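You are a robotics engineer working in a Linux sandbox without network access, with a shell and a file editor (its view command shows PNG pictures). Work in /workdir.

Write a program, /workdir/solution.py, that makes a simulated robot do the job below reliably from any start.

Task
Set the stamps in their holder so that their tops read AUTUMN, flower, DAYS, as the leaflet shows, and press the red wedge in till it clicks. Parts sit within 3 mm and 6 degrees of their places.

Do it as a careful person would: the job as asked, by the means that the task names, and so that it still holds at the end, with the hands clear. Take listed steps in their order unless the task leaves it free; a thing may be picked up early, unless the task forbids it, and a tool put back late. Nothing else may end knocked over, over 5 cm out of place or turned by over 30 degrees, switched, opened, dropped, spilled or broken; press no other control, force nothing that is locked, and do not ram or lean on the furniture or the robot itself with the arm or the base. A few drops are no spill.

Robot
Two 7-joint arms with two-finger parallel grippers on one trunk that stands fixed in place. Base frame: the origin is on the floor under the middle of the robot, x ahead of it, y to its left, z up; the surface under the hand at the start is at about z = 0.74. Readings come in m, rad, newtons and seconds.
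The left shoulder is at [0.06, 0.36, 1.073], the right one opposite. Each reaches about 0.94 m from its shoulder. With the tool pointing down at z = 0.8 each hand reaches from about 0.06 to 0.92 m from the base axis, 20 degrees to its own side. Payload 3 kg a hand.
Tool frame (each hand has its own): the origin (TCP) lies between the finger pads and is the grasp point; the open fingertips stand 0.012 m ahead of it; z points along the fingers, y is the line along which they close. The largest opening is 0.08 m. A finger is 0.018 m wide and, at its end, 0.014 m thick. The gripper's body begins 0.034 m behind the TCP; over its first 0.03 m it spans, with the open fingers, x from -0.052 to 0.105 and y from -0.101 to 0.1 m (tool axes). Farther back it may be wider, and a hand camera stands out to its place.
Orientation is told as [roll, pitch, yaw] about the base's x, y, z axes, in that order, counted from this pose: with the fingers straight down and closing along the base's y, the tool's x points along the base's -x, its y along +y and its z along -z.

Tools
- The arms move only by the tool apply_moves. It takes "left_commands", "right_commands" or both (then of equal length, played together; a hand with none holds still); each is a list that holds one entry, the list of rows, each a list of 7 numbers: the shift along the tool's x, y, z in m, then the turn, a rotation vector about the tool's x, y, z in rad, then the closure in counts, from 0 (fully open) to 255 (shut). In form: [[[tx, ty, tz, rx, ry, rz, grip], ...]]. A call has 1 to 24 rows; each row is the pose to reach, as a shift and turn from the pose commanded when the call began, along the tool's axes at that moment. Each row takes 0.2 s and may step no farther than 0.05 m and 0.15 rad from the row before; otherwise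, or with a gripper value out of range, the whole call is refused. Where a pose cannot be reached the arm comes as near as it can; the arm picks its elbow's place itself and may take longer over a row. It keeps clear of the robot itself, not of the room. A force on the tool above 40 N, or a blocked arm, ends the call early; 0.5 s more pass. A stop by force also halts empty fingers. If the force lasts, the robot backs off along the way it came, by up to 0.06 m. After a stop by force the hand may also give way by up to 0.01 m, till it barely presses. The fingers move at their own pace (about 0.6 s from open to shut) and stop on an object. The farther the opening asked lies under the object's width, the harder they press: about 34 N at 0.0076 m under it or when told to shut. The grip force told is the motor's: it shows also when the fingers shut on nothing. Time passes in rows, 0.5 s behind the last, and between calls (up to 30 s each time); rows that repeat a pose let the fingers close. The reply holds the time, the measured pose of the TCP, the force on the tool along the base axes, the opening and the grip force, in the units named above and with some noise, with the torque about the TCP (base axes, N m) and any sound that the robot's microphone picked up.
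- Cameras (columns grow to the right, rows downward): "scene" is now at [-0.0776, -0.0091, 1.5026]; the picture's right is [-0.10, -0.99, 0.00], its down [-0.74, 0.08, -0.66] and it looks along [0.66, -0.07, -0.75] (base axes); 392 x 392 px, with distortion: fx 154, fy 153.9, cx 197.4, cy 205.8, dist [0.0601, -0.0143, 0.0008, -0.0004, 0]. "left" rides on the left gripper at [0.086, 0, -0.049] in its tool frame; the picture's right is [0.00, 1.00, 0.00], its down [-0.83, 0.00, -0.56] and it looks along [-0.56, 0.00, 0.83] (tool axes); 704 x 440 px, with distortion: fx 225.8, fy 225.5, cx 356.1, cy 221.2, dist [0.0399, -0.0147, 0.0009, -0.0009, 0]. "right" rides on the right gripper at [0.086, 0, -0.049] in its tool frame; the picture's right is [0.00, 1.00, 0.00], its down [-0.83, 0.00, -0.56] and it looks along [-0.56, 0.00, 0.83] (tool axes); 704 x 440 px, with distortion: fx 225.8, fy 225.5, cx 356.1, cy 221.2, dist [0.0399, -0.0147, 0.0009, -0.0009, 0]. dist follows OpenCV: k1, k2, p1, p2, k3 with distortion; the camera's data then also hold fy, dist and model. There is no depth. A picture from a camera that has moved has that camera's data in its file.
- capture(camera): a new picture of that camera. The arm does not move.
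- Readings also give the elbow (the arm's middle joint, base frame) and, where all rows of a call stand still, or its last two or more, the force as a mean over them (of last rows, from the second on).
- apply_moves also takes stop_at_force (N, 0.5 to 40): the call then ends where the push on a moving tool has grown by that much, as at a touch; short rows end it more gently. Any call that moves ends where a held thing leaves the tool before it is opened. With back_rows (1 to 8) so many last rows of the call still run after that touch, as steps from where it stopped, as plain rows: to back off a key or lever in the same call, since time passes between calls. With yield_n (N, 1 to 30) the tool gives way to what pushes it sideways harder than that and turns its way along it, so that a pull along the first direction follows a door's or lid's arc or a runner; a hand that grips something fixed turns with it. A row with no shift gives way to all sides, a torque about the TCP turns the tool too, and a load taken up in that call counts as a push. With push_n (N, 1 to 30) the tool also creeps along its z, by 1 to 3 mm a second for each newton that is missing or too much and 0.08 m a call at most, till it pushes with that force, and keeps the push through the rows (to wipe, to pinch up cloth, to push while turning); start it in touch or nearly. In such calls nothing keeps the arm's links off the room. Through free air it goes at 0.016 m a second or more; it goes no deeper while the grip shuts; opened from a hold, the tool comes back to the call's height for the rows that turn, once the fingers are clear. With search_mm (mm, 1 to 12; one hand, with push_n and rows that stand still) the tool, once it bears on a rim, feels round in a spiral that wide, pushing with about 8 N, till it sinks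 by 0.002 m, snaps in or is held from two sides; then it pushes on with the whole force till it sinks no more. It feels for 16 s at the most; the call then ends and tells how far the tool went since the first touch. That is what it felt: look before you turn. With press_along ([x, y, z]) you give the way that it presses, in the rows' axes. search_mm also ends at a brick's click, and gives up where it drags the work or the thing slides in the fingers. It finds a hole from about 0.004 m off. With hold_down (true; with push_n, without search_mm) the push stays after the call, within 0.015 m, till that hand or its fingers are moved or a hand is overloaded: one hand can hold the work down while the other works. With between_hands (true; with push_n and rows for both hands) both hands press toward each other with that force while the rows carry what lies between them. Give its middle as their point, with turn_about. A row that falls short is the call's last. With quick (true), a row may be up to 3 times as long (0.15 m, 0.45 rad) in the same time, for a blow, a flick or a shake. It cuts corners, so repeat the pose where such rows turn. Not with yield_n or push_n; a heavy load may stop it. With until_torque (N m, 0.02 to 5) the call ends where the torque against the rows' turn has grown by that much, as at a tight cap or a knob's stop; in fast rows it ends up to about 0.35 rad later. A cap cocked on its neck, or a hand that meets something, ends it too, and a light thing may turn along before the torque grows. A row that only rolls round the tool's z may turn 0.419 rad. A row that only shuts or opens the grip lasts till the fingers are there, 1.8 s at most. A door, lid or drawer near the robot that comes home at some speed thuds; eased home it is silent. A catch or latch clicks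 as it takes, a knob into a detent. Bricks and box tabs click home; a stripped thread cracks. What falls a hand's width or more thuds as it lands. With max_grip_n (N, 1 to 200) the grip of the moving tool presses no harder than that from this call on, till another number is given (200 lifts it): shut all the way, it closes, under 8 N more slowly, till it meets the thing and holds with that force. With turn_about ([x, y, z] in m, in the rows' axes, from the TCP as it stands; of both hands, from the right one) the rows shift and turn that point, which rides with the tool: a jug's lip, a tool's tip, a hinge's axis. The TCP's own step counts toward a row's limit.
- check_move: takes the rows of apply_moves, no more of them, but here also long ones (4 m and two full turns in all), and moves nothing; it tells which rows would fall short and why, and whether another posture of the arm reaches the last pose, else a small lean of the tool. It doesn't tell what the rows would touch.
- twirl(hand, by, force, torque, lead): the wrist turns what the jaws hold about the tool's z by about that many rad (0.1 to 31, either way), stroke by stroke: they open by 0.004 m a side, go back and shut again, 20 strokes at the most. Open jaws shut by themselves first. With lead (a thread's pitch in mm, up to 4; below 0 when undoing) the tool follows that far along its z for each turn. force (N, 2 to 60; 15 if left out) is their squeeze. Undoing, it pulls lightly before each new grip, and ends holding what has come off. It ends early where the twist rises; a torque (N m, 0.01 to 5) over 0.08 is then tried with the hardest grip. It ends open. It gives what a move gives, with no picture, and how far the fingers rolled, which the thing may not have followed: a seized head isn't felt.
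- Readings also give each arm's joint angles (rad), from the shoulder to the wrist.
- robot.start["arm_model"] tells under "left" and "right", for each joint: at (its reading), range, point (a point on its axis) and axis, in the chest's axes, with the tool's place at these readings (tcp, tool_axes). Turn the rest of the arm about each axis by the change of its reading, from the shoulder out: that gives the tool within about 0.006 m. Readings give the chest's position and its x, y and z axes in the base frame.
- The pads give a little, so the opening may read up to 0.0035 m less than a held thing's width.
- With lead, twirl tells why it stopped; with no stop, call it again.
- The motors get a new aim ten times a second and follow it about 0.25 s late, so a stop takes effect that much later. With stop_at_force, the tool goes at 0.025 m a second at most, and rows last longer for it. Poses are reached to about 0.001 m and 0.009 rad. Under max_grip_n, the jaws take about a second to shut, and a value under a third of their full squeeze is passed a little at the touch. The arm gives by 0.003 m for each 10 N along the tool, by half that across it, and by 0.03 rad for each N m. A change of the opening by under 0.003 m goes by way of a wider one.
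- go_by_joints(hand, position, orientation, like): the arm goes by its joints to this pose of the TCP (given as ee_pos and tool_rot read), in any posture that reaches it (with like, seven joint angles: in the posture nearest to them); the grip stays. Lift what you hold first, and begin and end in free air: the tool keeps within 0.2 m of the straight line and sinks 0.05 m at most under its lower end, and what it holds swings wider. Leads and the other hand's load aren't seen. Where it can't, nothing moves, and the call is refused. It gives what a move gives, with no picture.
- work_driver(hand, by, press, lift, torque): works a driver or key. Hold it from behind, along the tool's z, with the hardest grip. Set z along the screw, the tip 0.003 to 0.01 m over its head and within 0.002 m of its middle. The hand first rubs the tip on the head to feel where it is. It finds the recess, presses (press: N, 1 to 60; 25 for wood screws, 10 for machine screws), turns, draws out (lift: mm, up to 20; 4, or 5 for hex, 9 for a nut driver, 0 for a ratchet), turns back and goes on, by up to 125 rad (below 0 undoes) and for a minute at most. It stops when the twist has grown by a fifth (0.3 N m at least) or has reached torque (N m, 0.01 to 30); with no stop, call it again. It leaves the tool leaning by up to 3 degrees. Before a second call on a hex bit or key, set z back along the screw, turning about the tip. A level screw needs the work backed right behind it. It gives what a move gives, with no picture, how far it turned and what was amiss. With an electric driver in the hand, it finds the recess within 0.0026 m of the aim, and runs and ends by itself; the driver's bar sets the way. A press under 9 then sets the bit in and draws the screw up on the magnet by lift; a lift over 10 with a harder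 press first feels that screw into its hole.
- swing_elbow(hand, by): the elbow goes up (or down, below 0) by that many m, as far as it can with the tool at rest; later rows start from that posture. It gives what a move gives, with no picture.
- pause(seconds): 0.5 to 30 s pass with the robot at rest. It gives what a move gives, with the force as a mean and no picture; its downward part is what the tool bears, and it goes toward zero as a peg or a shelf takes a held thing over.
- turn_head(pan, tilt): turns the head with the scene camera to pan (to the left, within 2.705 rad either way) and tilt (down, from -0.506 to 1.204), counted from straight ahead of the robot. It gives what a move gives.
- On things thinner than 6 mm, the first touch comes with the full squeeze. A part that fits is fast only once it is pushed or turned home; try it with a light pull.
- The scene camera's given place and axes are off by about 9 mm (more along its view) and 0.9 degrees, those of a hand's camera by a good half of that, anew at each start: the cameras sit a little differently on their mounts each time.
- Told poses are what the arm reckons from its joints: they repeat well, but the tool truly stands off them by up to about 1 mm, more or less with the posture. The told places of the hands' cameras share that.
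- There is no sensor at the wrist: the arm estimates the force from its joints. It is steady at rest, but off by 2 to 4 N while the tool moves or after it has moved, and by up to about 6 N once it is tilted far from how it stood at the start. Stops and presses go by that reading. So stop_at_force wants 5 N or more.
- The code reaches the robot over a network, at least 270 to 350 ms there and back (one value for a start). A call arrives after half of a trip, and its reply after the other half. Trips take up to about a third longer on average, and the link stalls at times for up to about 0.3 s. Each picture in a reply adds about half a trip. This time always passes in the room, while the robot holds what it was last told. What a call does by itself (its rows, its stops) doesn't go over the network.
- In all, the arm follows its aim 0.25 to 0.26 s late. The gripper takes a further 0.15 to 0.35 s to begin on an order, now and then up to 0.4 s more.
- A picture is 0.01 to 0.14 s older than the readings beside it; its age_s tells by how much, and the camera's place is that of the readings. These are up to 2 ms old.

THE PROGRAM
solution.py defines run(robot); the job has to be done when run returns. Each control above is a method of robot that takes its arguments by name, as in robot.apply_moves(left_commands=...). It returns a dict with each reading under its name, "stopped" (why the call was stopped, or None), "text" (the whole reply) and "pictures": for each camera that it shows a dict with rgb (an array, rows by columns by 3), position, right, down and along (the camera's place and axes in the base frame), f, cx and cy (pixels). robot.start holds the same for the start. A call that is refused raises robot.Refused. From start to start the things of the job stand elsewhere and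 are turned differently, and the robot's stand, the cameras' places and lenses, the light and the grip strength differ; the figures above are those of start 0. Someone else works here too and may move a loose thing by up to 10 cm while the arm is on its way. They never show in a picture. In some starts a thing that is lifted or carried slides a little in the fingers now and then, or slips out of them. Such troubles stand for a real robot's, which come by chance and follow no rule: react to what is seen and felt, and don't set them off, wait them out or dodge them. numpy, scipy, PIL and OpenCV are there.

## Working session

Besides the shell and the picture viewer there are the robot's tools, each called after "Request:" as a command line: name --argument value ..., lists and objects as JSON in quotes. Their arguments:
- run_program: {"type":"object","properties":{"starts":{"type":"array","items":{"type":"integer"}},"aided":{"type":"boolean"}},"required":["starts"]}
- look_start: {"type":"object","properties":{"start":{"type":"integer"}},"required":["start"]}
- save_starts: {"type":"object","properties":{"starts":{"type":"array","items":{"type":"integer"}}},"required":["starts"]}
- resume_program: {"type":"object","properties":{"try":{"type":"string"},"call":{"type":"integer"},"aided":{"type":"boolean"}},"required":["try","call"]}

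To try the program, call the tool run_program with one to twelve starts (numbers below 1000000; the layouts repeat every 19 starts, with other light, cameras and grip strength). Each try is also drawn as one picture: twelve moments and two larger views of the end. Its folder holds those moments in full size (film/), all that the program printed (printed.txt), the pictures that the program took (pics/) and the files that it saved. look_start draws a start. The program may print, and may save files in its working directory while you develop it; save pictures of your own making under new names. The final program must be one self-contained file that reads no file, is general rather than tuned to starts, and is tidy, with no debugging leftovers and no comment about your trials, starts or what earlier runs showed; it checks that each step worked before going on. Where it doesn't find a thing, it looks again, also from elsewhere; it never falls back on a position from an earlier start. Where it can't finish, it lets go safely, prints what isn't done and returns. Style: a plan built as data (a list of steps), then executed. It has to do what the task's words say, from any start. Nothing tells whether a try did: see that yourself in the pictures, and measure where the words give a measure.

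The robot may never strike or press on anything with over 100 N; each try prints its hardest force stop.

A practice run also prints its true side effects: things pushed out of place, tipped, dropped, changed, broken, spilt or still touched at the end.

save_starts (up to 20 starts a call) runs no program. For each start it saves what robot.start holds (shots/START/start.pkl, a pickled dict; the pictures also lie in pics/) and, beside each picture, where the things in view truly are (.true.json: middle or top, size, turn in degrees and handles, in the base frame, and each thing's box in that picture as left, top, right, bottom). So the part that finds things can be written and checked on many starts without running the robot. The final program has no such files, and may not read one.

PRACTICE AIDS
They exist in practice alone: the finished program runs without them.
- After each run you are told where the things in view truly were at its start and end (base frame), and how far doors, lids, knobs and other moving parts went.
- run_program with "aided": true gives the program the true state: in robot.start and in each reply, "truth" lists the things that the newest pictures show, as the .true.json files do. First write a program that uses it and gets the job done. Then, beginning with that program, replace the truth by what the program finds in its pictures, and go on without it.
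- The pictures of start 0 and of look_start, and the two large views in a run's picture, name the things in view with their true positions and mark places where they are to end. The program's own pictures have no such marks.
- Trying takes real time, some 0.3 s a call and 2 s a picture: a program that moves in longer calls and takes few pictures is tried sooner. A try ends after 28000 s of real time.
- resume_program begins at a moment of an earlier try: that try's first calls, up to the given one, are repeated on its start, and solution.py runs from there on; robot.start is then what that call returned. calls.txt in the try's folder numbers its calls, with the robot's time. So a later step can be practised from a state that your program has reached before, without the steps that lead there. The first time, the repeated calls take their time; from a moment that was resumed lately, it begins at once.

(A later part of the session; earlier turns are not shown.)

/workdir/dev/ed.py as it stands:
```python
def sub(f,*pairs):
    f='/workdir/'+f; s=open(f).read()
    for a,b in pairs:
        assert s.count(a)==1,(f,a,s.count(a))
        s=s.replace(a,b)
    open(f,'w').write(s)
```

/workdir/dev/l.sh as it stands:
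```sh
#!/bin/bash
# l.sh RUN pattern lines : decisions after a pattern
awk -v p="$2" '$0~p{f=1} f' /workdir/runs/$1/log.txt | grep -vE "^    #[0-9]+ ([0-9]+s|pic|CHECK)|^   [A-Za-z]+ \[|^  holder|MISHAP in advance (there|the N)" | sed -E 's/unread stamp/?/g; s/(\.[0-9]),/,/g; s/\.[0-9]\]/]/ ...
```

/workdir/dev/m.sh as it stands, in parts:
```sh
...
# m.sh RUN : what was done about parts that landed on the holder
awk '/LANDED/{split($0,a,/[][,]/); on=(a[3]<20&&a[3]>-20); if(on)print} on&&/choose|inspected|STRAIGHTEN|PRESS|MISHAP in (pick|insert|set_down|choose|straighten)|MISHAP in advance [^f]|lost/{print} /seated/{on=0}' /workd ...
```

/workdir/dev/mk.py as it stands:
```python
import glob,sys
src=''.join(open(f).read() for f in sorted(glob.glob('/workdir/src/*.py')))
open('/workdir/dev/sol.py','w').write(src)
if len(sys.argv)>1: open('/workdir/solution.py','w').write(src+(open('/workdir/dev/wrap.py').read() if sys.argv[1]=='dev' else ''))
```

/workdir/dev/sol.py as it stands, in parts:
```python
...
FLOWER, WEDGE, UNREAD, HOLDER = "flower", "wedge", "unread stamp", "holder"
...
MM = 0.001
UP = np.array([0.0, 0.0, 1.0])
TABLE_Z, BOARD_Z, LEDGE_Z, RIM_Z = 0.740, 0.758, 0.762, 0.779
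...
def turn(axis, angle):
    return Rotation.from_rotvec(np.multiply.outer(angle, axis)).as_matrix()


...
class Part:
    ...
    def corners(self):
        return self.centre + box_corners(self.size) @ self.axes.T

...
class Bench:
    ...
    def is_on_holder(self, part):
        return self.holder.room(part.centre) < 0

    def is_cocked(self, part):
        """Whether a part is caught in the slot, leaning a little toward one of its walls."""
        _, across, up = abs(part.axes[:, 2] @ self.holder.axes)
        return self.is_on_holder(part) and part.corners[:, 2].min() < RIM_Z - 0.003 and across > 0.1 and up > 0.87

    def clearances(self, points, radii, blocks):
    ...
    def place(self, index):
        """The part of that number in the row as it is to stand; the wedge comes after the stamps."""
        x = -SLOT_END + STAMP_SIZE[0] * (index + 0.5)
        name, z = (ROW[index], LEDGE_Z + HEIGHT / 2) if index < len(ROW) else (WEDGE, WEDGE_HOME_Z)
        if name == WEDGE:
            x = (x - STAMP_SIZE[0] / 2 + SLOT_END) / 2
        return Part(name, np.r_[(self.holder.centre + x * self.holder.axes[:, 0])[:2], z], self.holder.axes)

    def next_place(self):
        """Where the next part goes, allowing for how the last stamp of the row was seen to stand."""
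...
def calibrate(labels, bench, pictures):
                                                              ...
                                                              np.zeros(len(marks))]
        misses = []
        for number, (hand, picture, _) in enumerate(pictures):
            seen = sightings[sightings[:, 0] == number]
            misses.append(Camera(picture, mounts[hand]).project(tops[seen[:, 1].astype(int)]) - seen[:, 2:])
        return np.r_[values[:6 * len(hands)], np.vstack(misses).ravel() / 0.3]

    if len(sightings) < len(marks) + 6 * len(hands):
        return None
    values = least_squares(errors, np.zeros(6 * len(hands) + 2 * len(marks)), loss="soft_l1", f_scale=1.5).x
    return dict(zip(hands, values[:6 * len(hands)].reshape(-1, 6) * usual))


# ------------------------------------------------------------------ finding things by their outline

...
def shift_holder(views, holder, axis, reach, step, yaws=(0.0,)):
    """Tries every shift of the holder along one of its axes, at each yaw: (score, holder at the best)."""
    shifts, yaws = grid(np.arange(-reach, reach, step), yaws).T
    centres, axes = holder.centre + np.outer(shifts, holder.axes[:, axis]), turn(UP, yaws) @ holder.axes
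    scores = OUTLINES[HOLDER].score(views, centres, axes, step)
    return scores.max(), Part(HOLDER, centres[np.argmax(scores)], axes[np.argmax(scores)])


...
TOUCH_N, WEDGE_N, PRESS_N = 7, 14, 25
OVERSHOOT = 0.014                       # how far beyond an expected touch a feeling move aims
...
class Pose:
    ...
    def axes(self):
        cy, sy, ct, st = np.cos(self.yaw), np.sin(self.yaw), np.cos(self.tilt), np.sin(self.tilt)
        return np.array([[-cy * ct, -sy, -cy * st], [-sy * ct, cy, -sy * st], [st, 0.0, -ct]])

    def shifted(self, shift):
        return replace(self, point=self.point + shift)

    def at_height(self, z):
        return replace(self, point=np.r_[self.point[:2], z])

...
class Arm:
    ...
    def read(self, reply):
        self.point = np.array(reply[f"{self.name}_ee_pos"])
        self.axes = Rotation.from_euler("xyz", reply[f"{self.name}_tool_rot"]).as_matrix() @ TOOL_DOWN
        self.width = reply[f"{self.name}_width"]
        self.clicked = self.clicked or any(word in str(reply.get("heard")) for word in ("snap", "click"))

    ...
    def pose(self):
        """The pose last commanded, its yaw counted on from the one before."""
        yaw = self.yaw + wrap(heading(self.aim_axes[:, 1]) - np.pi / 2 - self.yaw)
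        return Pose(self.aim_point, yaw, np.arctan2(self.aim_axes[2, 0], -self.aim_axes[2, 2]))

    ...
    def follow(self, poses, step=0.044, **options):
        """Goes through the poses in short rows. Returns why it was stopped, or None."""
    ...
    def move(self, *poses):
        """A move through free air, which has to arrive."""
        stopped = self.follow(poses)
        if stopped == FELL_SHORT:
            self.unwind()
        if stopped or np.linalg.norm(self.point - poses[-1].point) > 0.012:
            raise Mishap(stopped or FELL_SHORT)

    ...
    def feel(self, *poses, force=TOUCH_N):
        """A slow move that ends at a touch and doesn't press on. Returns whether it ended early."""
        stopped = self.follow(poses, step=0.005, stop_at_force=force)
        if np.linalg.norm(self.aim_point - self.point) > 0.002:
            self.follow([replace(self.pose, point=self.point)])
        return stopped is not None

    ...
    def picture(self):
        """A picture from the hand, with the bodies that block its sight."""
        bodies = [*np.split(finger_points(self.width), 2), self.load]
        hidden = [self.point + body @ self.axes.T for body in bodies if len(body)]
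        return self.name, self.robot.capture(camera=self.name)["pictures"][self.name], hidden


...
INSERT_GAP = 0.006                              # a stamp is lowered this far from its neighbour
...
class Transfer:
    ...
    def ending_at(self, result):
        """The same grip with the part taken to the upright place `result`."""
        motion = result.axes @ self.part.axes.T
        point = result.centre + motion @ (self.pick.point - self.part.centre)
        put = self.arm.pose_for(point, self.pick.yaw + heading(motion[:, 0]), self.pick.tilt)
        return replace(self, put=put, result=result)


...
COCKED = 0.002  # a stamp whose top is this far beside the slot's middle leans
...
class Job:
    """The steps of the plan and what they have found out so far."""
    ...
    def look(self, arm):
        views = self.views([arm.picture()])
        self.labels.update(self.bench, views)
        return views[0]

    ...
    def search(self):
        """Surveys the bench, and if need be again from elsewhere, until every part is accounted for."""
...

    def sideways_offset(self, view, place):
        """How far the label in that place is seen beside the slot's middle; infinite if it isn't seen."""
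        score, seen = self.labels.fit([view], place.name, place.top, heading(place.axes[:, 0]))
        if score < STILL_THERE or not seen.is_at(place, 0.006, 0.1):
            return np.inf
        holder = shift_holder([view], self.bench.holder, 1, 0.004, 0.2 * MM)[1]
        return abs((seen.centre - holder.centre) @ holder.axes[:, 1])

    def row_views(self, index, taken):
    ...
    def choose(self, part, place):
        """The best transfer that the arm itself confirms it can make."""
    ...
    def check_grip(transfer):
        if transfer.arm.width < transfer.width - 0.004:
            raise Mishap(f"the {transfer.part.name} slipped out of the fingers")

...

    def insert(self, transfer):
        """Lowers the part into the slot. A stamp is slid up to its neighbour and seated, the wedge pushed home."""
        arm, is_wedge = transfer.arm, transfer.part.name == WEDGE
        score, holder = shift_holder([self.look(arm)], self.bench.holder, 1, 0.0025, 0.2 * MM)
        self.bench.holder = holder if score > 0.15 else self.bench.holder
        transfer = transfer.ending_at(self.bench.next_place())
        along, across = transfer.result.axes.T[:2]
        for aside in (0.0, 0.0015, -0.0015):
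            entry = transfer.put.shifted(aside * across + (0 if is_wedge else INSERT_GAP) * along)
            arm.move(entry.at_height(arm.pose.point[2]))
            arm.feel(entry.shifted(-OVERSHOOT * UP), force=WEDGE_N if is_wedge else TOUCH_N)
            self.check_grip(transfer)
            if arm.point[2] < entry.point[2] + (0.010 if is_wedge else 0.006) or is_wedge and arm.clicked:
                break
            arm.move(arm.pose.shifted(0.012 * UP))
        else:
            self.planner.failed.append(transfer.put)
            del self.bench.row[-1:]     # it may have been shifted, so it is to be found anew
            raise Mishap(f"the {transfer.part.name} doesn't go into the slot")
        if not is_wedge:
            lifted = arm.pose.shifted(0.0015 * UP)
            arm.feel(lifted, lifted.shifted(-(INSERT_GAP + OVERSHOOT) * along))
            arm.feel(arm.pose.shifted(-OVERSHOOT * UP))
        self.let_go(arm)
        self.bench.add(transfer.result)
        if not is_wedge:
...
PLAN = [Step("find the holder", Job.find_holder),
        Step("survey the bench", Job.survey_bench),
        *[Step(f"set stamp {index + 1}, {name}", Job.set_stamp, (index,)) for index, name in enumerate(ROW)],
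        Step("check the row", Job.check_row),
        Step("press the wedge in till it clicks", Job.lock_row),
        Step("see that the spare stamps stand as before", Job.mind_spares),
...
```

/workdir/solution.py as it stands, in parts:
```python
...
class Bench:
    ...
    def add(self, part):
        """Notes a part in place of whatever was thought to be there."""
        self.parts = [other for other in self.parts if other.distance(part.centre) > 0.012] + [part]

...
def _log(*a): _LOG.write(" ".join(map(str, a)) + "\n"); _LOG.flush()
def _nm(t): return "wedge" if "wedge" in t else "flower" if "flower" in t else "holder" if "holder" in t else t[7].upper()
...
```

```bash
cd /workdir; grep -hE "COCKED|TILTS|STRAIGHTEN" runs/027_start1{10,09}/log.txt | cut -c1-250; grep -h "    off" runs/027_start110/log.txt | awk '{printf "%s %s; ",$2,$3}' | cut -c1-900; echo; bash dev/l.sh 027_start119 "ADVANCE 0" 60 200 | grep -E "COCKED|holder|seated|MISHAP|STRAIGHT|choose" | head -44
```

```text
  COCKED 0 [0.705, 0.077, 0.78] 0
  COCKED 2 [0.705, 0.042, 0.78] 0
  COCKED 4 [0.705, 0.003, 0.78] 0
  COCKED 6 [0.704, -0.034, 0.78] 0
  COCKED 8 [0.705, -0.072, 0.78] 0
  COCKED 10 [0.705, -0.106, 0.78] 0
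  STRAIGHTEN
TILTS [('A', 0), ('D', 0), ('M', 0), ('N', 0), ('R', 0), ('S', 0), ('T', 0), ('U', 0), ('Y', 0), ('flower', 0), ('wedge', 0)]
  COCKED 0 [0.705, 0.228, 0.78] 0
  COCKED 2 [0.705, 0.189, 0.78] 0
  COCKED 4 [0.705, 0.153, 0.78] 0
  COCKED 6 [0.705, 0.115, 0.78] 0
  COCKED 8 [0.705, 0.08, 0.78] 0
  COCKED 10 [0.704, 0.045, 0.78] 0
TILTS [('A', 0), ('D', 0), ('M', 0), ('N', 0), ('R', 0), ('S', 0), ('T', 0), ('U', 0), ('Y', 0), ('flower', 0), ('wedge', 0)]
A 0.1; U 0.0; T 0.1; U 0.6; M 0.6; N 0.4; flower 0.4; D 0.2; A inf; A 0.4; Y inf; Y 3.3; Y 3.2; Y 3.2; Y inf; A 0.1; U 0.0; T 0.1; U 0.6; M 0.6; N 0.4; flower 0.6; D 0.4; A inf; A 0.2; Y inf; Y 0.2; S inf; S 0.3; 

  choose A [754, -144, 776] yaw -136 up 1 [true A err [0, 0, 0] yaw -133.0 tilt 0] -> spot right pick [754, -144, 792] 134/0 put [589, -10, 792] 120/0 w0.018 c 0.4
  choose A [754, -144, 776] yaw -133 up 1 [true A err [0, 0, 0] yaw -133.0 tilt 0] -> spot right pick [754, -144, 792] 137/0 put [589, -10, 792] 120/0 w0.018 c 0.1
  choose A [660, -131, 776] yaw 62 up 1 [true A err [0, 1, 0] yaw 62.0 tilt 0] -> spot right pick [660, -131, 792] 152/0 put [609, -70, 792] 0/0 w0.018 c 0.8
  choose A [660, -132, 776] yaw 62 up 1 [true A err [0, 0, 0] yaw 62.0 tilt 0] -> spot right pick [660, -132, 792] 152/0 put [589, 169, 792] 0/0 w0.018 c 0.7
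  choose A [589, -11, 776] yaw -150 up 1 [true A err [0, 0, 0] yaw -150.0 tilt 0] -> SLOT left pick [587, -12, 792] -150/-20 put [806, 24, 796] -90/-20 w0.022 c 7.4
  choose A [589, -12, 776] yaw -149 up 1 [true A err [0, -0, 0] yaw -150.0 tilt 0] -> SLOT left pick [587, -13, 792] -149/-20 put [806, 24, 796] -90/-20 w0.022 c 6.6
  COCKED 0 [0.804, 0.025, 0.78] 0
  seated 0: A [805, 24, 780] yaw -89 up 1 [true A err [1, -0, 0] yaw -89.0 tilt 0]
  choose U [798, -230, 776] yaw 139 up 1 [true U err [0, 0, 0] yaw 139.0 tilt 0] -> spot right pick [798, -230, 792] 49/0 put [589, -10, 792] 120/0 w0.018 c 0.8
  choose U [797, -230, 776] yaw 139 up 1 [true U err [-0, 0, 0] yaw 139.0 tilt 0] -> spot right pick [797, -230, 792] 49/0 put [589, -10, 792] 120/0 w0.018 c 0.2
  choose U [589, -11, 776] yaw -150 up 1 [true U err [-0, 0, 0] yaw -150.0 tilt 0] -> SLOT left pick [587, -12, 792] -150/-23 put [806, 4, 796] -90/-23 w0.022 c 10.4
  choose U [590, -12, 776] yaw -150 up 1 [true U err [0, -1, 0] yaw -150.0 tilt 0] -> SLOT left pick [587, -13, 792] -150/-23 put [806, 4, 796] -90/-23 w0.022 c 9.6
  seated 1: U [806, 9, 780] yaw -91 up 1 [true U err [1, -1, 0] yaw -90.0 tilt 0]
  choose T [736, -28, 776] yaw -139 up 1 [true T err [0, 0, 0] yaw -139.0 tilt 0] -> SLOT right pick [733, -30, 792] 41/-20 put [805, -13, 796] 90/-20 w0.022 c 9.1
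  choose T [736, -26, 776] yaw -140 up 1 [true T err [0, 1, 0] yaw -139.0 tilt 0] -> SLOT right pick [732, -29, 792] 40/-20 put [805, -13, 796] 90/-20 w0.022 c 8.4
  COCKED 2 [0.805, -0.011, 0.78] 0
  seated 2: T [805, -10, 780] yaw -90 up 1 [true T err [0, 0, 0] yaw -90.0 tilt 0]
  choose flower [850, -34, 776] yaw -69 up 1 [true flower err [0, 1, 0] yaw 112.0 tilt 0] -> spot right pick [850, -34, 792] 21/-26 put [629, -10, 792] 90/-26 w0.018 c 2.3
  choose flower [850, -35, 776] yaw -69 up 1 [true flower err [0, 1, 0] yaw 112.0 tilt 0] -> spot right pick [850, -35, 792] 21/-26 put [629, -10, 792] 90/-26 w0.018 c 2.2
  choose U [567, -300, 776] yaw -60 up 1 [true U err [0, 1, 0] yaw -60.0 tilt 0] -> SLOT right pick [569, -303, 792] 120/-20 put [805, -33, 796] 90/-20 w0.022 c 7.5
  choose U [567, -299, 776] yaw -59 up 1 [true U err [0, 1, 0] yaw -60.0 tilt 0] -> SLOT right pick [569, -303, 792] 121/-20 put [805, -33, 796] 90/-20 w0.022 c 7.2
  seated 3: U [805, -26, 780] yaw -92 up 1 [true U err [0, 0, 0] yaw -91.0 tilt 0]
  choose M [757, 138, 776] yaw 87 up 1 [true M err [0, -0, 0] yaw 87.0 tilt 0] -> spot left pick [757, 138, 792] -3/0 put [609, -70, 792] -180/0 w0.018 c 1.2
  choose M [757, 138, 776] yaw 87 up 1 [true M err [0, -0, 0] yaw 87.0 tilt 0] -> spot left pick [757, 138, 792] -3/0 put [609, -70, 792] -180/0 w0.018 c 0.7
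  choose M [611, -71, 776] yaw -90 up 1 [true M err [1, -0, 0] yaw -90.0 tilt 0] -> SLOT right pick [611, -74, 792] 90/-10 put [805, -47, 796] 90/-10 w0.022 c 6.6
  choose M [610, -70, 776] yaw -91 up 1 [true M err [0, 0, 0] yaw -90.0 tilt 0] -> SLOT right pick [610, -73, 792] 89/-10 put [805, -47, 796] 90/-10 w0.022 c 5.9
  COCKED 4 [0.805, -0.049, 0.78] 0
  seated 4: M [805, -47, 780] yaw -89 up 1 [true M err [0, 1, 0] yaw -90.0 tilt 0]
  choose N [692, -60, 776] yaw 164 up 1 [true N err [0, -0, 0] yaw -15.0 tilt 0] -> SLOT right pick [695, -61, 792] 164/-10 put [804, -68, 796] 90/-10 w0.022 c 5.8
  choose N [691, -59, 776] yaw 164 up 1 [true N err [-0, 0, 0] yaw -15.0 tilt 0] -> SLOT right pick [694, -60, 792] 164/-10 put [804, -68, 796] 90/-10 w0.022 c 5.6
  seated 5: N [805, -61, 780] yaw -90 up 1 [true N err [0, 1, 0] yaw -90.0 tilt 0]
  choose flower [631, -12, 776] yaw -0 up 1 [true flower err [1, -0, 0] yaw -180.0 tilt 0] -> SLOT right pick [630, -12, 792] -0/0 put [805, -80, 796] 90/0 w0.022 c 4.9
  choose flower [629, -10, 776] yaw 0 up 1 [true flower err [-0, 1, 0] yaw -180.0 tilt 0] -> SLOT right pick [628, -10, 792] 0/0 put [805, -80, 796] 90/0 w0.022 c 4.6
  COCKED 6 [0.805, -0.085, 0.78] 0
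  seated 6: flower [804, -84, 780] yaw -90 up 1 [true flower err [-0, 0, 0] yaw -90.0 tilt 0]
  choose D [573, -160, 776] yaw -61 up 1 [true D err [0, 1, 0] yaw -61.0 tilt 0] -> SLOT right pick [573, -161, 792] 119/0 put [805, -102, 796] 90/0 w0.022 c 4.2
  choose D [573, -161, 776] yaw -61 up 1 [true D err [0, 0, 0] yaw -61.0 tilt 0] -> SLOT right pick [573, -162, 792] 119/0 put [805, -102, 796] 90/0 w0.022 c 4.0
  seated 7: D [804, -98, 780] yaw -90 up 1 [true D err [-0, 1, 0] yaw -90.0 tilt 0]
  choose A [590, 170, 776] yaw -90 up 1 [true A err [0, 1, 0] yaw -90.0 tilt 0] -> SLOT right pick [590, 169, 792] 90/0 put [804, -117, 796] 90/0 w0.022 c 3.9
  choose A [590, 170, 776] yaw -90 up 1 [true A err [0, 1, 0] yaw -90.0 tilt 0] -> SLOT right pick [590, 169, 792] 90/0 put [804, -117, 796] 90/0 w0.022 c 3.6
  COCKED 8 [0.806, -0.121, 0.782] 7
  choose A [808, -119, 780] yaw -94 up 1 [true A err [2, 1, -2] yaw -90.0 tilt 7] -> SLOT right pick [808, -120, 796] 86/0 put [805, -120, 796] 90/0 w0.022 c 7.8
  choose A [808, -119, 780] yaw -95 up 1 [true A err [2, 1, -2] yaw -90.0 tilt 7] -> SLOT right pick [808, -120, 796] 85/0 put [805, -120, 796] 90/0 w0.022 c 8.0
  MISHAP in insert the A doesn't go into the slot
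```

```bash
cd /workdir && awk '/COCKED 8/{f=1} f' runs/027_start119/log.txt | head -42 | cut -c1-215; echo; awk '/COCKED 8/{f=1} f' runs/027_start110/log.txt | grep -vE "pic [0-9]" | sed -n 1,3p | cut -c1-200; grep -n -B14 "seated 9" runs/027_start110/log.txt | head -18| cut -c1-200
```

```text
  COCKED 8 [0.806, -0.121, 0.782] 7
    #302 pic 58 {'camera': 'right'}
  holder holder [805.1, -70.4, 768.5] yaw -90 up 1 [true holder err [0.1, -1.4, 0.5] yaw -90.0 tilt 0]
ADVANCE 8 A t=503
  choose A [808.7, -119.3, 780.0] yaw -94 up 1 [true A err [2.7, 1.7, -2.0] yaw -90.0 tilt 7] -> SLOT right pick [808.6, -120.3, 796.0] 86/0 put [805.2, -120.0, 796.0] 90/0 w0.022 cost 7.8
    #305 508s r n1 p[803.6, -113.6, 855.5] r[-0.0, -0.0, 90.0] f[-0.1, 0.5, -2.5] w36.3 q4,7=0.986,-1.161 
    #306 508s r n1 p[808.3, -119.8, 852.0] r[0.0, -0.0, 86.0] f[-0.1, 1.9, -1.6] w36.3 q4,7=0.946,-1.105 
    #307 pic 59 {'camera': 'right'}
  choose A [808.4, -119.2, 780.0] yaw -95 up 1 [true A err [2.4, 1.8, -2.0] yaw -90.0 tilt 7] -> SLOT right pick [808.3, -120.2, 796.0] 85/0 put [805.2, -120.0, 796.0] 90/0 w0.022 cost 8.0
    #310 511s r n1 p[808.3, -120.2, 852.0] r[0.0, -0.0, 85.0] f[0.6, 1.6, -0.5] w36.3 q4,7=0.948,-1.096 
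    #311 515s r n12 F p[808.2, -119.8, 795.7] r[0.0, -0.0, 85.0] f[0.2, 0.2, 0.2] w36.3 q4,7=0.908,-1.098 
    #312 516s r n1 p[806.0, -119.2, 795.6] r[1.0, 0.0, 86.0] f[-6.9, -0.2, 0.3] w21.5 q4,7=0.908,-1.101 
    #313 518s r n5 p[806.1, -120.2, 852.1] r[-0.0, 0.0, 90.0] f[0.2, 0.8, -1.0] w21.3 q4,7=0.983,-1.164 
    #314 pic 60 {'camera': 'right'}
    #315 520s r n1 p[807.1, -125.9, 852.2] r[-0.0, 0.0, 90.0] f[-0.6, 2.1, -1.7] w21.3 q4,7=0.99,-1.171 
    #316 522s r n15 F p[806.5, -126.4, 833.0] r[-0.0, 0.0, 90.0] f[-1.9, -0.6, 0.8] w21.3 q4,7=0.986,-1.169 {'stopped': 'touch'}
    #317 523s r n1 p[806.5, -126.0, 844.5] r[0.0, 0.0, 90.0] f[-1.5, 0.5, -1.4] w21.3 q4,7=0.974,-1.173 
    #318 524s r n1 p[808.7, -126.4, 845.2] r[0.0, -0.0, 90.0] f[-1.5, 0.3, 0.0] w21.3 q4,7=0.962,-1.189 
    #319 526s r n13 F p[809.0, -126.8, 818.1] r[0.0, -0.0, 90.0] f[-1.7, -1.7, 0.7] w21.3 q4,7=0.942,-1.189 {'stopped': 'touch'}
    #320 527s r n1 p[808.5, -125.7, 830.1] r[-0.0, -0.0, 90.0] f[-0.3, 0.3, -2.0] w21.3 q4,7=0.972,-1.183 
    #321 528s r n1 p[804.9, -125.8, 829.9] r[-0.0, 0.0, 90.0] f[-1.0, -0.9, -1.8] w21.3 q4,7=1.002,-1.166 
    #322 530s r n10 F p[805.2, -125.8, 818.6] r[-0.0, 0.0, 90.0] f[0.2, -1.1, -1.5] w21.3 q4,7=0.991,-1.166 {'stopped': 'touch'}
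    #323 531s r n1 p[804.8, -125.6, 830.8] r[-0.0, 0.0, 90.0] f[0.1, 0.1, 0.1] w21.3 q4,7=1.004,-1.166 
  MISHAP in insert the A doesn't go into the slot
  MISHAP in advance the A doesn't go into the slot
    #324 532s r n3 p[807.8, -119.9, 851.7] r[0.0, -0.0, 86.0] f[-0.9, 0.4, -1.9] w21.3 q4,7=0.96,-1.105 
    #325 534s r n14 F p[808.7, -120.2, 836.4] r[0.0, -0.0, 86.0] f[0.3, 0.2, -0.7] w21.3 q4,7=0.944,-1.107 {'stopped': 'touch'}
    #326 536s r n1 p[807.7, -120.2, 836.4] r[0.0, -0.0, 86.0] f[0.6, 0.0, -1.5] w31.3 q4,7=0.956,-1.107 
    #327 537s r n1 p[807.7, -120.6, 856.0] r[0.0, -0.0, 86.0] f[-1.0, 1.0, -1.1] w31.3 q4,7=0.965,-1.107 
    #328 pic 61 {'camera': 'right'}
  lost A [808.4, -119.2, 780.0] yaw -95 up 1 [true D err [3.4, -9.2, -7.0] yaw -90.0 tilt 3]
ADVANCE 7 D t=537
    #329 540s l n1 p[348.3, 499.4, 1000.7] r[0.0, -0.0, 0.0] f[0.1, -0.3, -1.0] w79.6 q4,7=2.868,-0.421 
    #330 544s r n18 p[347.7, -496.8, 1000.1] r[0.0, -0.0, -0.0] f[-0.5, 2.2, -1.2] w31.3 q4,7=2.873,-0.393 
    #331 547s l n11 p[613.3, 229.7, 914.9] r[0.0, 20.0, 0.0] f[0.6, 0.1, -0.6] w79.6 q4,7=1.831,0.267 
    #332 pic 62 {'camera': 'left'}
    #333 550s l n5 p[788.9, 229.4, 923.1] r[0.0, 6.0, 0.0] f[0.4, -1.5, 0.0] w79.6 q4,7=1.155,0.248 
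    #334 pic 63 {'camera': 'left'}
    #335 553s l n8 p[612.2, 8.9, 890.3] r[0.0, 34.0, -0.0] f[1.6, 0.4, -2.1] w79.6 q4,7=1.134,0.562 
    #336 pic 64 {'camera': 'left'}
    #337 557s l n13 p[709.3, 62.4, 861.8] r[0.0, 0.0, -90.0] f[-0.9, -0.4, -1.6] w79.6 q4,7=1.482,-0.888 
    #338 pic 65 {'camera': 'left'}

  COCKED 8 [0.705, -0.072, 0.78] 0
  holder holder [705.4, -18.5, 768.5] yaw -90 up 1 [true holder err [0.4, 0.5, 0.5] yaw -90.0 tilt 0]
ADVANCE 8 A t=610
421-  choose Y [508.7, 26.8, 776.0] yaw -133 up 1 [true Y err [-0.3, 0.8, 0.0] yaw -132.0 tilt 0] -> SLOT right pick [508.1, 26.1, 792.0] 47/0 put [703.7, -84.7, 796.0] 90/0 w0.022 cost 2.8
422-    #380 652s r n1 p[508.1, 25.8, 847.9] r[0.0, 0.0, 48.0] f[-1.2, 0.7, 0.3] w36.6 q4,7=1.972,0.564 
423-    #381 655s r n12 F p[507.6, 26.5, 791.9] r[0.0, 0.0, 48.0] f[-0.2, 0.7, 1.0] w36.6 q4,7=1.944,0.592 
424-    #382 657s r n1 p[507.7, 26.5, 792.1] r[0.0, -0.0, 48.0] f[0.3, 0.4, 0.2] w21.4 q4,7=1.948,0.593 
425-    #383 660s r n10 p[703.3, -84.4, 851.5] r[-0.0, -0.0, 90.0] f[-1.1, -1.0, -0.2] w21.4 q4,7=1.501,-0.616 
426-    #384 pic 81 {'camera': 'right'}
427-    #385 662s r n1 p[704.2, -90.5, 851.4] r[-0.0, -0.0, 90.0] f[-1.1, 0.2, 0.5] w21.4 q4,7=1.51,-0.621 
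428-    #386 665s r n14 F p[704.3, -90.2, 795.5] r[0.0, 0.0, 90.0] f[0.6, -0.6, 0.8] w21.4 q4,7=1.484,-0.62 {'stopped': 'touch'}
429-    #387 667s r n5 F p[704.1, -82.2, 796.3] r[0.0, 0.0, 90.0] f[0.6, -4.7, 0.6] w21.4 q4,7=1.466,-0.614 {'stopped': 'touch'}
430-    #388 668s r n3 F p[704.5, -82.3, 795.4] r[0.0, 0.0, 90.0] f[-0.3, -4.1, 0.7] w21.4 q4,7=1.466,-0.616 {'stopped': 'touch'}
431-    #389 670s r n1 p[703.6, -81.0, 795.2] r[0.0, 0.0, 90.0] f[0.2, -1.2, -0.8] w31.5 q4,7=1.466,-0.614 
432-    #390 671s r n2 p[703.4, -81.1, 851.0] r[-0.0, 0.0, 90.0] f[0.0, 0.1, -1.1] w31.5 q4,7=1.494,-0.625 
433-    #391 pic 82 {'camera': 'right'}
434-  holder holder [704.0, -18.5, 768.5] yaw -90 up 1 [true holder err [-1.0, 0.5, 0.5] yaw -90.0 tilt 0]
435:  seated 9: Y [703.7, -84.2, 780.0] yaw -90 up 1 [true Y err [-0.3, 0.8, 0.0] yaw -90.0 tilt 0]
```

```bash
cd /workdir && cat > /tmp/e5.py <<'EOF'
import sys; sys.path.insert(0,'dev')
from ed import sub
s=open('src/e_job.py').read()
old=s[s.index('    def insert(self, transfer):'):s.index('''        else:
            self.planner.failed.append(transfer.put)''')]
sub('src/e_job.py',
(old,'''    def push_down(self, transfer, seat):
        """Lowers the held part by feel, a second time if it catches. Returns whether it got to its seat."""
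        arm, is_wedge, goal = transfer.arm, transfer.part.name == WEDGE, seat
        for _ in range(2):
            arm.feel(goal.at_height(seat.point[2] - OVERSHOOT), force=WEDGE_N if is_wedge else TOUCH_N)
            self.check_grip(transfer)
            if arm.point[2] < seat.point[2] + (0.010 if is_wedge else 0.006) or is_wedge and arm.clicked:
                return True
            goal = arm.pose
        return False

    def insert(self, transfer):
        """Lowers the part into the slot. A stamp is slid up to its neighbour and seated, the wedge pushed home."""
        arm, is_wedge = transfer.arm, transfer.part.name == WEDGE
        self.track_holder(self.look(arm))
        transfer = transfer.ending_at(self.bench.next_place())
        along, across = transfer.result.axes.T[:2]
        for aside in (0.0, 0.0015, -0.0015):
            entry = transfer.put.shifted(aside * across + (0 if is_wedge else INSERT_GAP) * along)
            arm.move(entry.at_height(arm.pose.point[2]))
            if self.push_down(transfer, entry):
                break
            arm.move(arm.pose.shifted(0.012 * UP))
'''),
('''                return None
            transfer = self.choose(part, place)
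''','''                return None
            if self.bench.is_in_slot(part):
                self.track_holder(view)
                self.bench.square_to_slot(part)
            transfer = self.choose(part, place)
'''),
('''    def sideways_offset(self, view, place):
''','''    def track_holder(self, view):
        """Notes where the holder, which has some play in its jig, stands in this picture."""
        score, holder = shift_holder([view], self.bench.holder, 1, 0.003, 0.2 * MM)
        if score > 0.15:
            self.bench.holder = holder

    def sideways_offset(self, view, place):
'''),
('''        holder = shift_holder([view], self.bench.holder, 1, 0.004, 0.2 * MM)[1]
        return abs((seen.centre - holder.centre) @ holder.axes[:, 1])
''','''        self.track_holder(view)
        return abs((seen.centre - self.bench.holder.centre) @ place.axes[:, 1])
'''))
sub('src/a_head.py',
('''    def is_cocked(self, part):
''','''    def is_in_slot(self, part):
        return self.is_on_holder(part) and part.corners[:, 2].min() < RIM_Z - 0.003

    def is_cocked(self, part):
'''),
('''        return self.is_on_holder(part) and part.corners[:, 2].min() < RIM_Z - 0.003 and across > 0.1 and up > 0.87
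''','''        return self.is_in_slot(part) and across > 0.1 and up > 0.87

    def square_to_slot(self, part):
        """Takes a part that fills the slot's width to be centred and in line. Gripped otherwise, it would jam."""
        across = self.holder.axes[:, 1]
        side = part.axes[:, 1] * np.sign(part.axes[:, 1] @ across)
        if side @ across > 0.97:
            part.axes = turn(np.cross(side, across), 1.0) @ part.axes
            part.centre = part.centre - (part.centre - self.holder.centre) @ across * across
'''))
EOF
python3 /tmp/e5.py && python3 dev/mk.py dev && awk 'length>120' dev/sol.py
cat > dev/cock.py <<'EOF'


# ---- practice harness: lets stamps go high and beside the slot's middle, so that they come to lean
_rng = np.random.default_rng(int(_tm.time() * 1000) % 100000); _cocked = Counter()
_let_go = Job.let_go
def _let_go2(self, arm):
    n = len(self.bench.row)
    if _tb.extract_stack()[-2].name == "insert" and n < 11 and not _cocked[n]:
        _cocked[n] += 1; a = self.bench.holder.axes[:, 1] * _rng.choice([-1, 1]); along = self.bench.holder.axes[:, 0]
        arm.follow([arm.pose.shifted(_rng.uniform(.003, .006) * along)])
        arm.follow([arm.pose.shifted(_rng.uniform(.010, .013) * UP)]); arm.follow([arm.pose.shifted(_rng.uniform(.0015, .003) * a)])
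        _let_go(self, arm)
        T = [x for x in self.robot.capture(camera=arm.name)["truth"] if x["name"].startswith(("letter", "flower"))]
        x = min(T, key=lambda x: np.linalg.norm(x["centre"] - self.bench.place(n).centre)); _log("  COCKED", n, x["centre"], x["tilt"])
    else: _let_go(self, arm)
Job.let_go = _let_go2
_lock = Job.lock_row
def _lock2(self):
    _lock(self)
    T = self.robot.capture(camera="scene")["truth"] + self.robot.capture(camera="right")["truth"] + self.robot.capture(camera="left")["truth"]
    _log("TILTS", sorted({(_nm(t["name"]), t["tilt"]) for t in T if t["name"].startswith(("letter", "flower", "locking"))}))
for _s in PLAN: _s.action = _lock2 if _s.action is _lock else _s.action
EOF
cat dev/cock.py >> solution.py
```

```text
(no output)
```

Request:
run_program --starts '[119,108,115]' --aided true

```text
start 119: the program ran to its end; ended at 822 s after 486 calls; force stops 0; side effects: none; picture: runs/028_start119/film.png
truly, at the start (base frame, m): letter a stamp middle [0.754, -0.145, 0.776], turned -133.0 degrees; letter a stamp middle [0.66, -0.133, 0.776], turned 62.0 degrees; letter d stamp middle [0.573, -0.162, 0.776], turned -61.0 degrees; letter m stamp middle [0.757, 0.139, 0.776], turned 86.0 degrees; letter n stamp middle [0.692, -0.06, 0.776], turned -15.0 degrees; letter s stamp middle [0.673, -0.324, 0.776], turned -119.0 degrees; letter t stamp middle [0.736, -0.028, 0.776], turned -139.0 degrees; letter u stamp middle [0.567, -0.301, 0.776], turned -60.0 degrees; letter u stamp middle [0.798, -0.231, 0.776], turned 139.0 degrees; letter y stamp middle [0.676, -0.389, 0.776], turned 63.0 degrees; flower stamp middle [0.85, -0.036, 0.776], turned 111.0 degrees; locking wedge middle [0.878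, -0.111, 0.776], turned -164.0 degrees; letter o stamp middle [0.63, 0.08, 0.776], turned -104.0 degrees; letter r stamp middle [0.74, -0.22, 0.776], turned -81.0 degrees; letter e stamp middle [0.685, 0.19, 0.776], turned -98.0 degrees; stamp project board middle [0.73, -0.07, 0.755], turned -90.0 degrees
truly, at the end (base frame, m): letter a stamp middle [0.805, 0.028, 0.78], turned -90.0 degrees; letter a stamp middle [0.805, -0.116, 0.78], turned -90.0 degrees; letter d stamp middle [0.805, -0.098, 0.78], turned -90.0 degrees; letter m stamp middle [0.805, -0.044, 0.78], turned -90.0 degrees; letter n stamp middle [0.805, -0.062, 0.78], turned -90.0 degrees; letter s stamp middle [0.805, -0.154, 0.78], turned -89.0 degrees; letter t stamp middle [0.805, -0.008, 0.78], turned -90.0 degrees; letter u stamp middle [0.805, -0.026, 0.78], turned -90.0 degrees; letter u stamp middle [0.805, 0.01, 0.78], turned -90.0 degrees; letter y stamp middle [0.805, -0.134, 0.78], turned -90.0 degrees; flower stamp middle [0.805, -0.08, 0.78], turned -90.0 degrees; locking wedge middle [0.805, -0.17, 0.783], turned -89.0 degrees
Trying again: stopped in row 10 (left hand): the held thing left the tool; the commanded pose is now the measured one
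The stamps are set and the wedge has clicked.

start 108: the program ran to its end; ended at 859 s after 516 calls; force stops 0; side effects: none; picture: runs/028_start108/film.png
truly, at the start (base frame, m): letter a stamp middle [0.57, 0.192, 0.776], turned -11.0 degrees; letter a stamp middle [0.524, 0.271, 0.776], turned -26.0 degrees; letter d stamp middle [0.699, 0.317, 0.776], turned -148.0 degrees; letter m stamp middle [0.759, 0.054, 0.776], turned -59.0 degrees; letter n stamp middle [0.705, 0.389, 0.776], turned 78.0 degrees; letter s stamp middle [0.508, 0.04, 0.776], turned -141.0 degrees; letter t stamp middle [0.647, -0.138, 0.776], turned 99.0 degrees; letter u stamp middle [0.51, -0.172, 0.776], turned -96.0 degrees; letter u stamp middle [0.628, 0.143, 0.776], turned -4.0 degrees; letter y stamp middle [0.54, -0.221, 0.776], turned -93.0 degrees; flower stamp middle [0.643, -0.023, 0.776], turned -99.0 degrees; locking wedge middle [0.622, 0.035, 0.776], turned 29.0 degrees; letter o stamp middle [0.53, 0.23, 0.776], turned -104.0 degrees; letter e stamp middle [0.585, 0.34, 0.776], turned -98.0 degrees; letter r stamp middle [0.64, -0.07, 0.776], turned -81.0 degrees; stamp holder middle [0.705, 0.08, 0.768], turned -90.0 degrees
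truly, at the end (base frame, m): letter a stamp middle [0.704, 0.178, 0.78], turned -90.0 degrees; letter a stamp middle [0.705, 0.033, 0.78], turned -90.0 degrees; letter d stamp middle [0.705, 0.051, 0.78], turned -90.0 degrees; letter m stamp middle [0.705, 0.106, 0.78], turned -90.0 degrees; letter n stamp middle [0.704, 0.088, 0.78], turned 90.0 degrees; letter s stamp middle [0.705, -0.003, 0.78], turned -90.0 degrees; letter t stamp middle [0.705, 0.142, 0.78], turned -90.0 degrees; letter u stamp middle [0.705, 0.124, 0.78], turned -90.0 degrees; letter u stamp middle [0.705, 0.16, 0.78], turned -90.0 degrees; letter y stamp middle [0.704, 0.015, 0.78], turned -90.0 degrees; flower stamp middle [0.705, 0.069, 0.78], turned -90.0 degrees; locking wedge middle [0.705, -0.02, 0.783], turned -90.0 degrees; cloth middle [0.624, 0.583, 0.746], its own corners [[0.486, 0.685, 0.743], [0.485, 0.478, 0.745], [0.775, 0.503, 0.741], [0.762, 0.641, 0.741]], 59% lying open; letter o stamp middle [0.53, 0.23, 0.776], turned -104.0 degrees
Trying again: stopped in row 12 (left hand): the held thing left the tool; the commanded pose is now the measured one
Trying again: stopped in row 12 (left hand): the held thing left the tool; the commanded pose is now the measured one
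The stamps are set and the wedge has clicked.

start 115: the program ran to its end; ended at 868 s after 505 calls; force stops 0; side effects: none; picture: runs/028_start115/film.png
truly, at the start (base frame, m): letter a stamp middle [0.557, 0.215, 0.776], turned 126.0 degrees; letter a stamp middle [0.814, -0.061, 0.776], turned -74.0 degrees; letter d stamp middle [0.671, 0.064, 0.776], turned -177.0 degrees; letter m stamp middle [0.644, -0.031, 0.776], turned -147.0 degrees; letter n stamp middle [0.696, -0.078, 0.776], turned -43.0 degrees; letter s stamp middle [0.823, 0.007, 0.776], turned 144.0 degrees; letter t stamp middle [0.794, -0.299, 0.776], turned 117.0 degrees; letter u stamp middle [0.653, -0.248, 0.776], turned 28.0 degrees; letter u stamp middle [0.533, -0.252, 0.776], turned 26.0 degrees; letter y stamp middle [0.555, -0.081, 0.776], turned -9.0 degrees; flower stamp middle [0.676, -0.357, 0.776], turned 115.0 degrees; locking wedge middle [0.586, 0.012, 0.776], turned 68.0 degrees; letter e stamp middle [0.635, 0.24, 0.776], turned -98.0 degrees; letter o stamp middle [0.58, 0.13, 0.776], turned -104.0 degrees; letter r stamp middle [0.69, -0.17, 0.776], turned -81.0 degrees; stamp holder middle [0.755, -0.02, 0.768], turned -90.0 degrees
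truly, at the end (base frame, m): letter a stamp middle [0.755, -0.067, 0.78], turned -90.0 degrees; letter a stamp middle [0.756, 0.077, 0.78], turned -90.0 degrees; letter d stamp middle [0.755, -0.049, 0.78], turned -90.0 degrees; letter m stamp middle [0.755, 0.005, 0.78], turned -90.0 degrees; letter n stamp middle [0.755, -0.013, 0.78], turned -90.0 degrees; letter s stamp middle [0.755, -0.105, 0.78], turned -89.0 degrees; letter t stamp middle [0.755, 0.041, 0.78], turned -90.0 degrees; letter u stamp middle [0.755, 0.059, 0.78], turned -90.0 degrees; letter u stamp middle [0.755, 0.023, 0.78], turned -90.0 degrees; letter y stamp middle [0.755, -0.085, 0.78], turned -90.0 degrees; flower stamp middle [0.755, -0.031, 0.78], turned 90.0 degrees; locking wedge middle [0.756, -0.12, 0.783], turned 90.0 degrees; cloth middle [0.674, 0.483, 0.746], its own corners [[0.536, 0.585, 0.743], [0.535, 0.378, 0.745], [0.825, 0.403, 0.741], [0.812, 0.541, 0.741]], 59% lying open; letter e stamp middle [0.635, 0.24, 0.776], turned -98.0 degrees
Trying again: stopped in row 7 (right hand): the held thing left the tool; the commanded pose is now the measured one
The stamps are set and the wedge has clicked.
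```

```bash
cd /workdir; for s in 119 108 115; do echo "== $s"; grep -E "COCKED|TILTS|STRAIGHTEN|lost|STOCK" runs/028_start$s/log.txt | sed -E 's/COCKED ([0-9]+) \[.*\] /C\1:/' | cut -c1-150 | tr '\n' ';' | cut -c1-900; echo; done; cat > dev/zz6.py <<'EOF'
# pushes in each insertion: height above the seat at each stop
import re,sys,glob
for f in sorted(glob.glob(f'runs/{sys.argv[1]}_start*/log.txt')):
    put=None;o=[]
    for line in open(f):
        m=re.search(r'choose (\S+) .*-> SLOT (\w+) pick .* put (\[.*?\])',line)
        if m: put=eval(m.group(3)); name=m.group(1); Fs=[]
        elif 'choose' in line: put=None
        m=re.search(r' F p(\[.*?\]) r.*? f(\[.*?\]) w([\d.]+)',line)
        if m and put and float(m.group(3))<24: Fs.append(eval(m.group(1))[2]-put[2])
        if line.startswith('  holder') and put: o.append(name[0]+':'+','.join(f'{x:.0f}' for x in Fs)); put=None
    print(f[5:17],*o)
EOF
python3 dev/zz6.py 028; python3 dev/zz6.py 027
```

```text
== 119
STOCK holder [806.4, -70.2, 768.5] yaw -90 up 1 [true holder err [1.4, -0.2, 0.5] yaw -90.0 tilt 0] row 0;  C0:0;STOCK holder [806.2, -70.2, 768.5] yaw -90 up 1 [true holder err [0.2, -0.2, 0.5] yaw -90.0 tilt 0] row 1;  C1:0;  C2:0;  C3:0;  C4:0;  C5:0;  C6:0;  C7:0;  C8:0;  C9:0;  C10:0;TILTS [('A', 0), ('D', 0), ('E', 0), ('M', 0), ('N', 0), ('O', 0), ('R', 0), ('S', 0), ('T', 0), ('U', 0), ('Y', 0), ('flower', 0), ('wedge', 0)];

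== 108
STOCK holder [706.7, 79.1, 768.5] yaw -90 up 1 [true holder err [1.7, -0.9, 0.5] yaw -90.0 tilt 0] row 0;  C0:0;  C1:0;  C2:0;  C3:0;  C4:0;STOCK holder [705.5, 79.1, 768.5] yaw -90 up 1 [true holder err [0.5, -0.9, 0.5] yaw -90.0 tilt 0] row 5;  C5:0;  C6:0;  C7:0;  C8:0;STOCK holder [704.9, 79.1, 768.5] yaw -90 up 1 [true holder err [-0.1, -1.9, 0.5] yaw -90.0 tilt 0] row 9;  C9:0;  C10:7;TILTS [('A', 0), ('D', 0), ('M', 0), ('N', 0), ('R', 0), ('S', 0), ('T', 0), ('U', 0), ('Y', 0), ('flower', 0), ('wedge', 0)];

== 115
STOCK holder [757.0, -21.0, 768.5] yaw -90 up 1 [true holder err [2.0, -1.0, 0.5] yaw -90.0 tilt 0] row 0;  C0:0;  C1:0;  C2:7;  C3:0;  C4:0;  C5:0;  C6:0;  C7:0;  C8:0;STOCK holder [755.4, -21.0, 768.5] yaw -90 up 1 [true holder err [0.4, -1.0, 0.5] yaw -90.0 tilt 0] row 9;  C9:0;  C10:0;TILTS [('A', 0), ('D', 0), ('M', 0), ('N', 0), ('R', 0), ('S', 0), ('T', 0), ('U', 0), ('Y', 0), ('flower', 0), ('wedge', 0)];

028_start108 A:-1,0,-1 U:-0,2,0 T:-0,2,-0 U:-0,2,-0 M:-0,1,-0 N:1,2,1 f:-0,1,-0 D:2,4,2 A:-0,2,-0 Y:0,2,0 S:3,4,-0 S:-3,-0,-3 w:0
028_start115 A:1,2,1 A:0,1,0 U:0,2,1 T:0,1,0 T:-3,-1,-2 U:9,-2,-0,-2 M:0,3,0 N:1,2,1 f:0,1,0 D:10,-0,1,0 A:1,2,1 Y:1,2,1 S:11,11,13,13,11,3,5,0 w:11,-0
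028_start119 A:0,1,0 A:1,-0,2,-0 U:1,3,1 T:-0,1,-0 U:0,2,0 M:0,2,0 N:0,2,0 f:0,2,0 D:1,2,1 A:0,1,0 Y:0,1,-0 S:4,5,0 w:1
027_start109 A:0,2,0 U:-0,2,-0 T:0,2,0 U:0,2,0 M:-0,1,-0 N:0,2,0 f:0,2,0 D:0,3,0 A:0,2,0 Y:0,2,0 S:3,4,0 w:0
027_start110 A:12,12,0,1,0 U:2,4,2 T:10,14,-0,2,0 U:0,2,0 M:-0,1,-0 N:3,4,3 f:-0,2,-0 f:0,1,0 D:0,2,0 A:-0,2,-0 A:-0,1,-0 Y:-0,0,-1 S:3,5,0 S:3,4,-0 w:0
027_start119 A:-1,1,-1 U:-0,2,-0 T:1,3,1 U:0,2,0 M:1,2,0 N:0,2,-0 f:3,5,3 D:0,2,0 A:0,2,0
```

```bash
cd /workdir && python3 dev/mk.py final && python3 - <<'EOF'
import ast,re,collections
src=open('solution.py').read(); t=ast.parse(src)
words=collections.Counter(re.findall(r'[A-Za-z_]\w*',src))
names=set()
for n in ast.walk(t):
    if isinstance(n,(ast.FunctionDef,ast.ClassDef)): names.add(n.name)
    elif isinstance(n,ast.Name) and isinstance(n.ctx,ast.Store): names.add(n.id)
    elif isinstance(n,ast.Attribute) and isinstance(n.ctx,ast.Store): names.add(n.attr)
    elif isinstance(n,ast.alias): names.add((n.asname or n.name).split('.')[0])
print('used once:',[n for n in names if words[n]<2])
for f in ast.walk(t):
    if isinstance(f,ast.FunctionDef):
        st={n.id for n in ast.walk(f) if isinstance(n,ast.Name) and isinstance(n.ctx,ast.Store)}|{a.arg for a in f.args.args}
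        ld={n.id for n in ast.walk(f) if isinstance(n,ast.Name) and isinstance(n.ctx,ast.Load)}
        if st-ld-{'_','self'}: print(f.name,st-ld-{'_','self'})
print(max(map(len,src.splitlines())),len(src.splitlines()),[w for w in ('open(','truth','pickle','debug','TODO') if w in src])
EOF
cp solution.py dev/final_v3.py; rm -rf dev/src_v3; cp -r src dev/src_v3
```

```text
used once: []
120 1736 []
```

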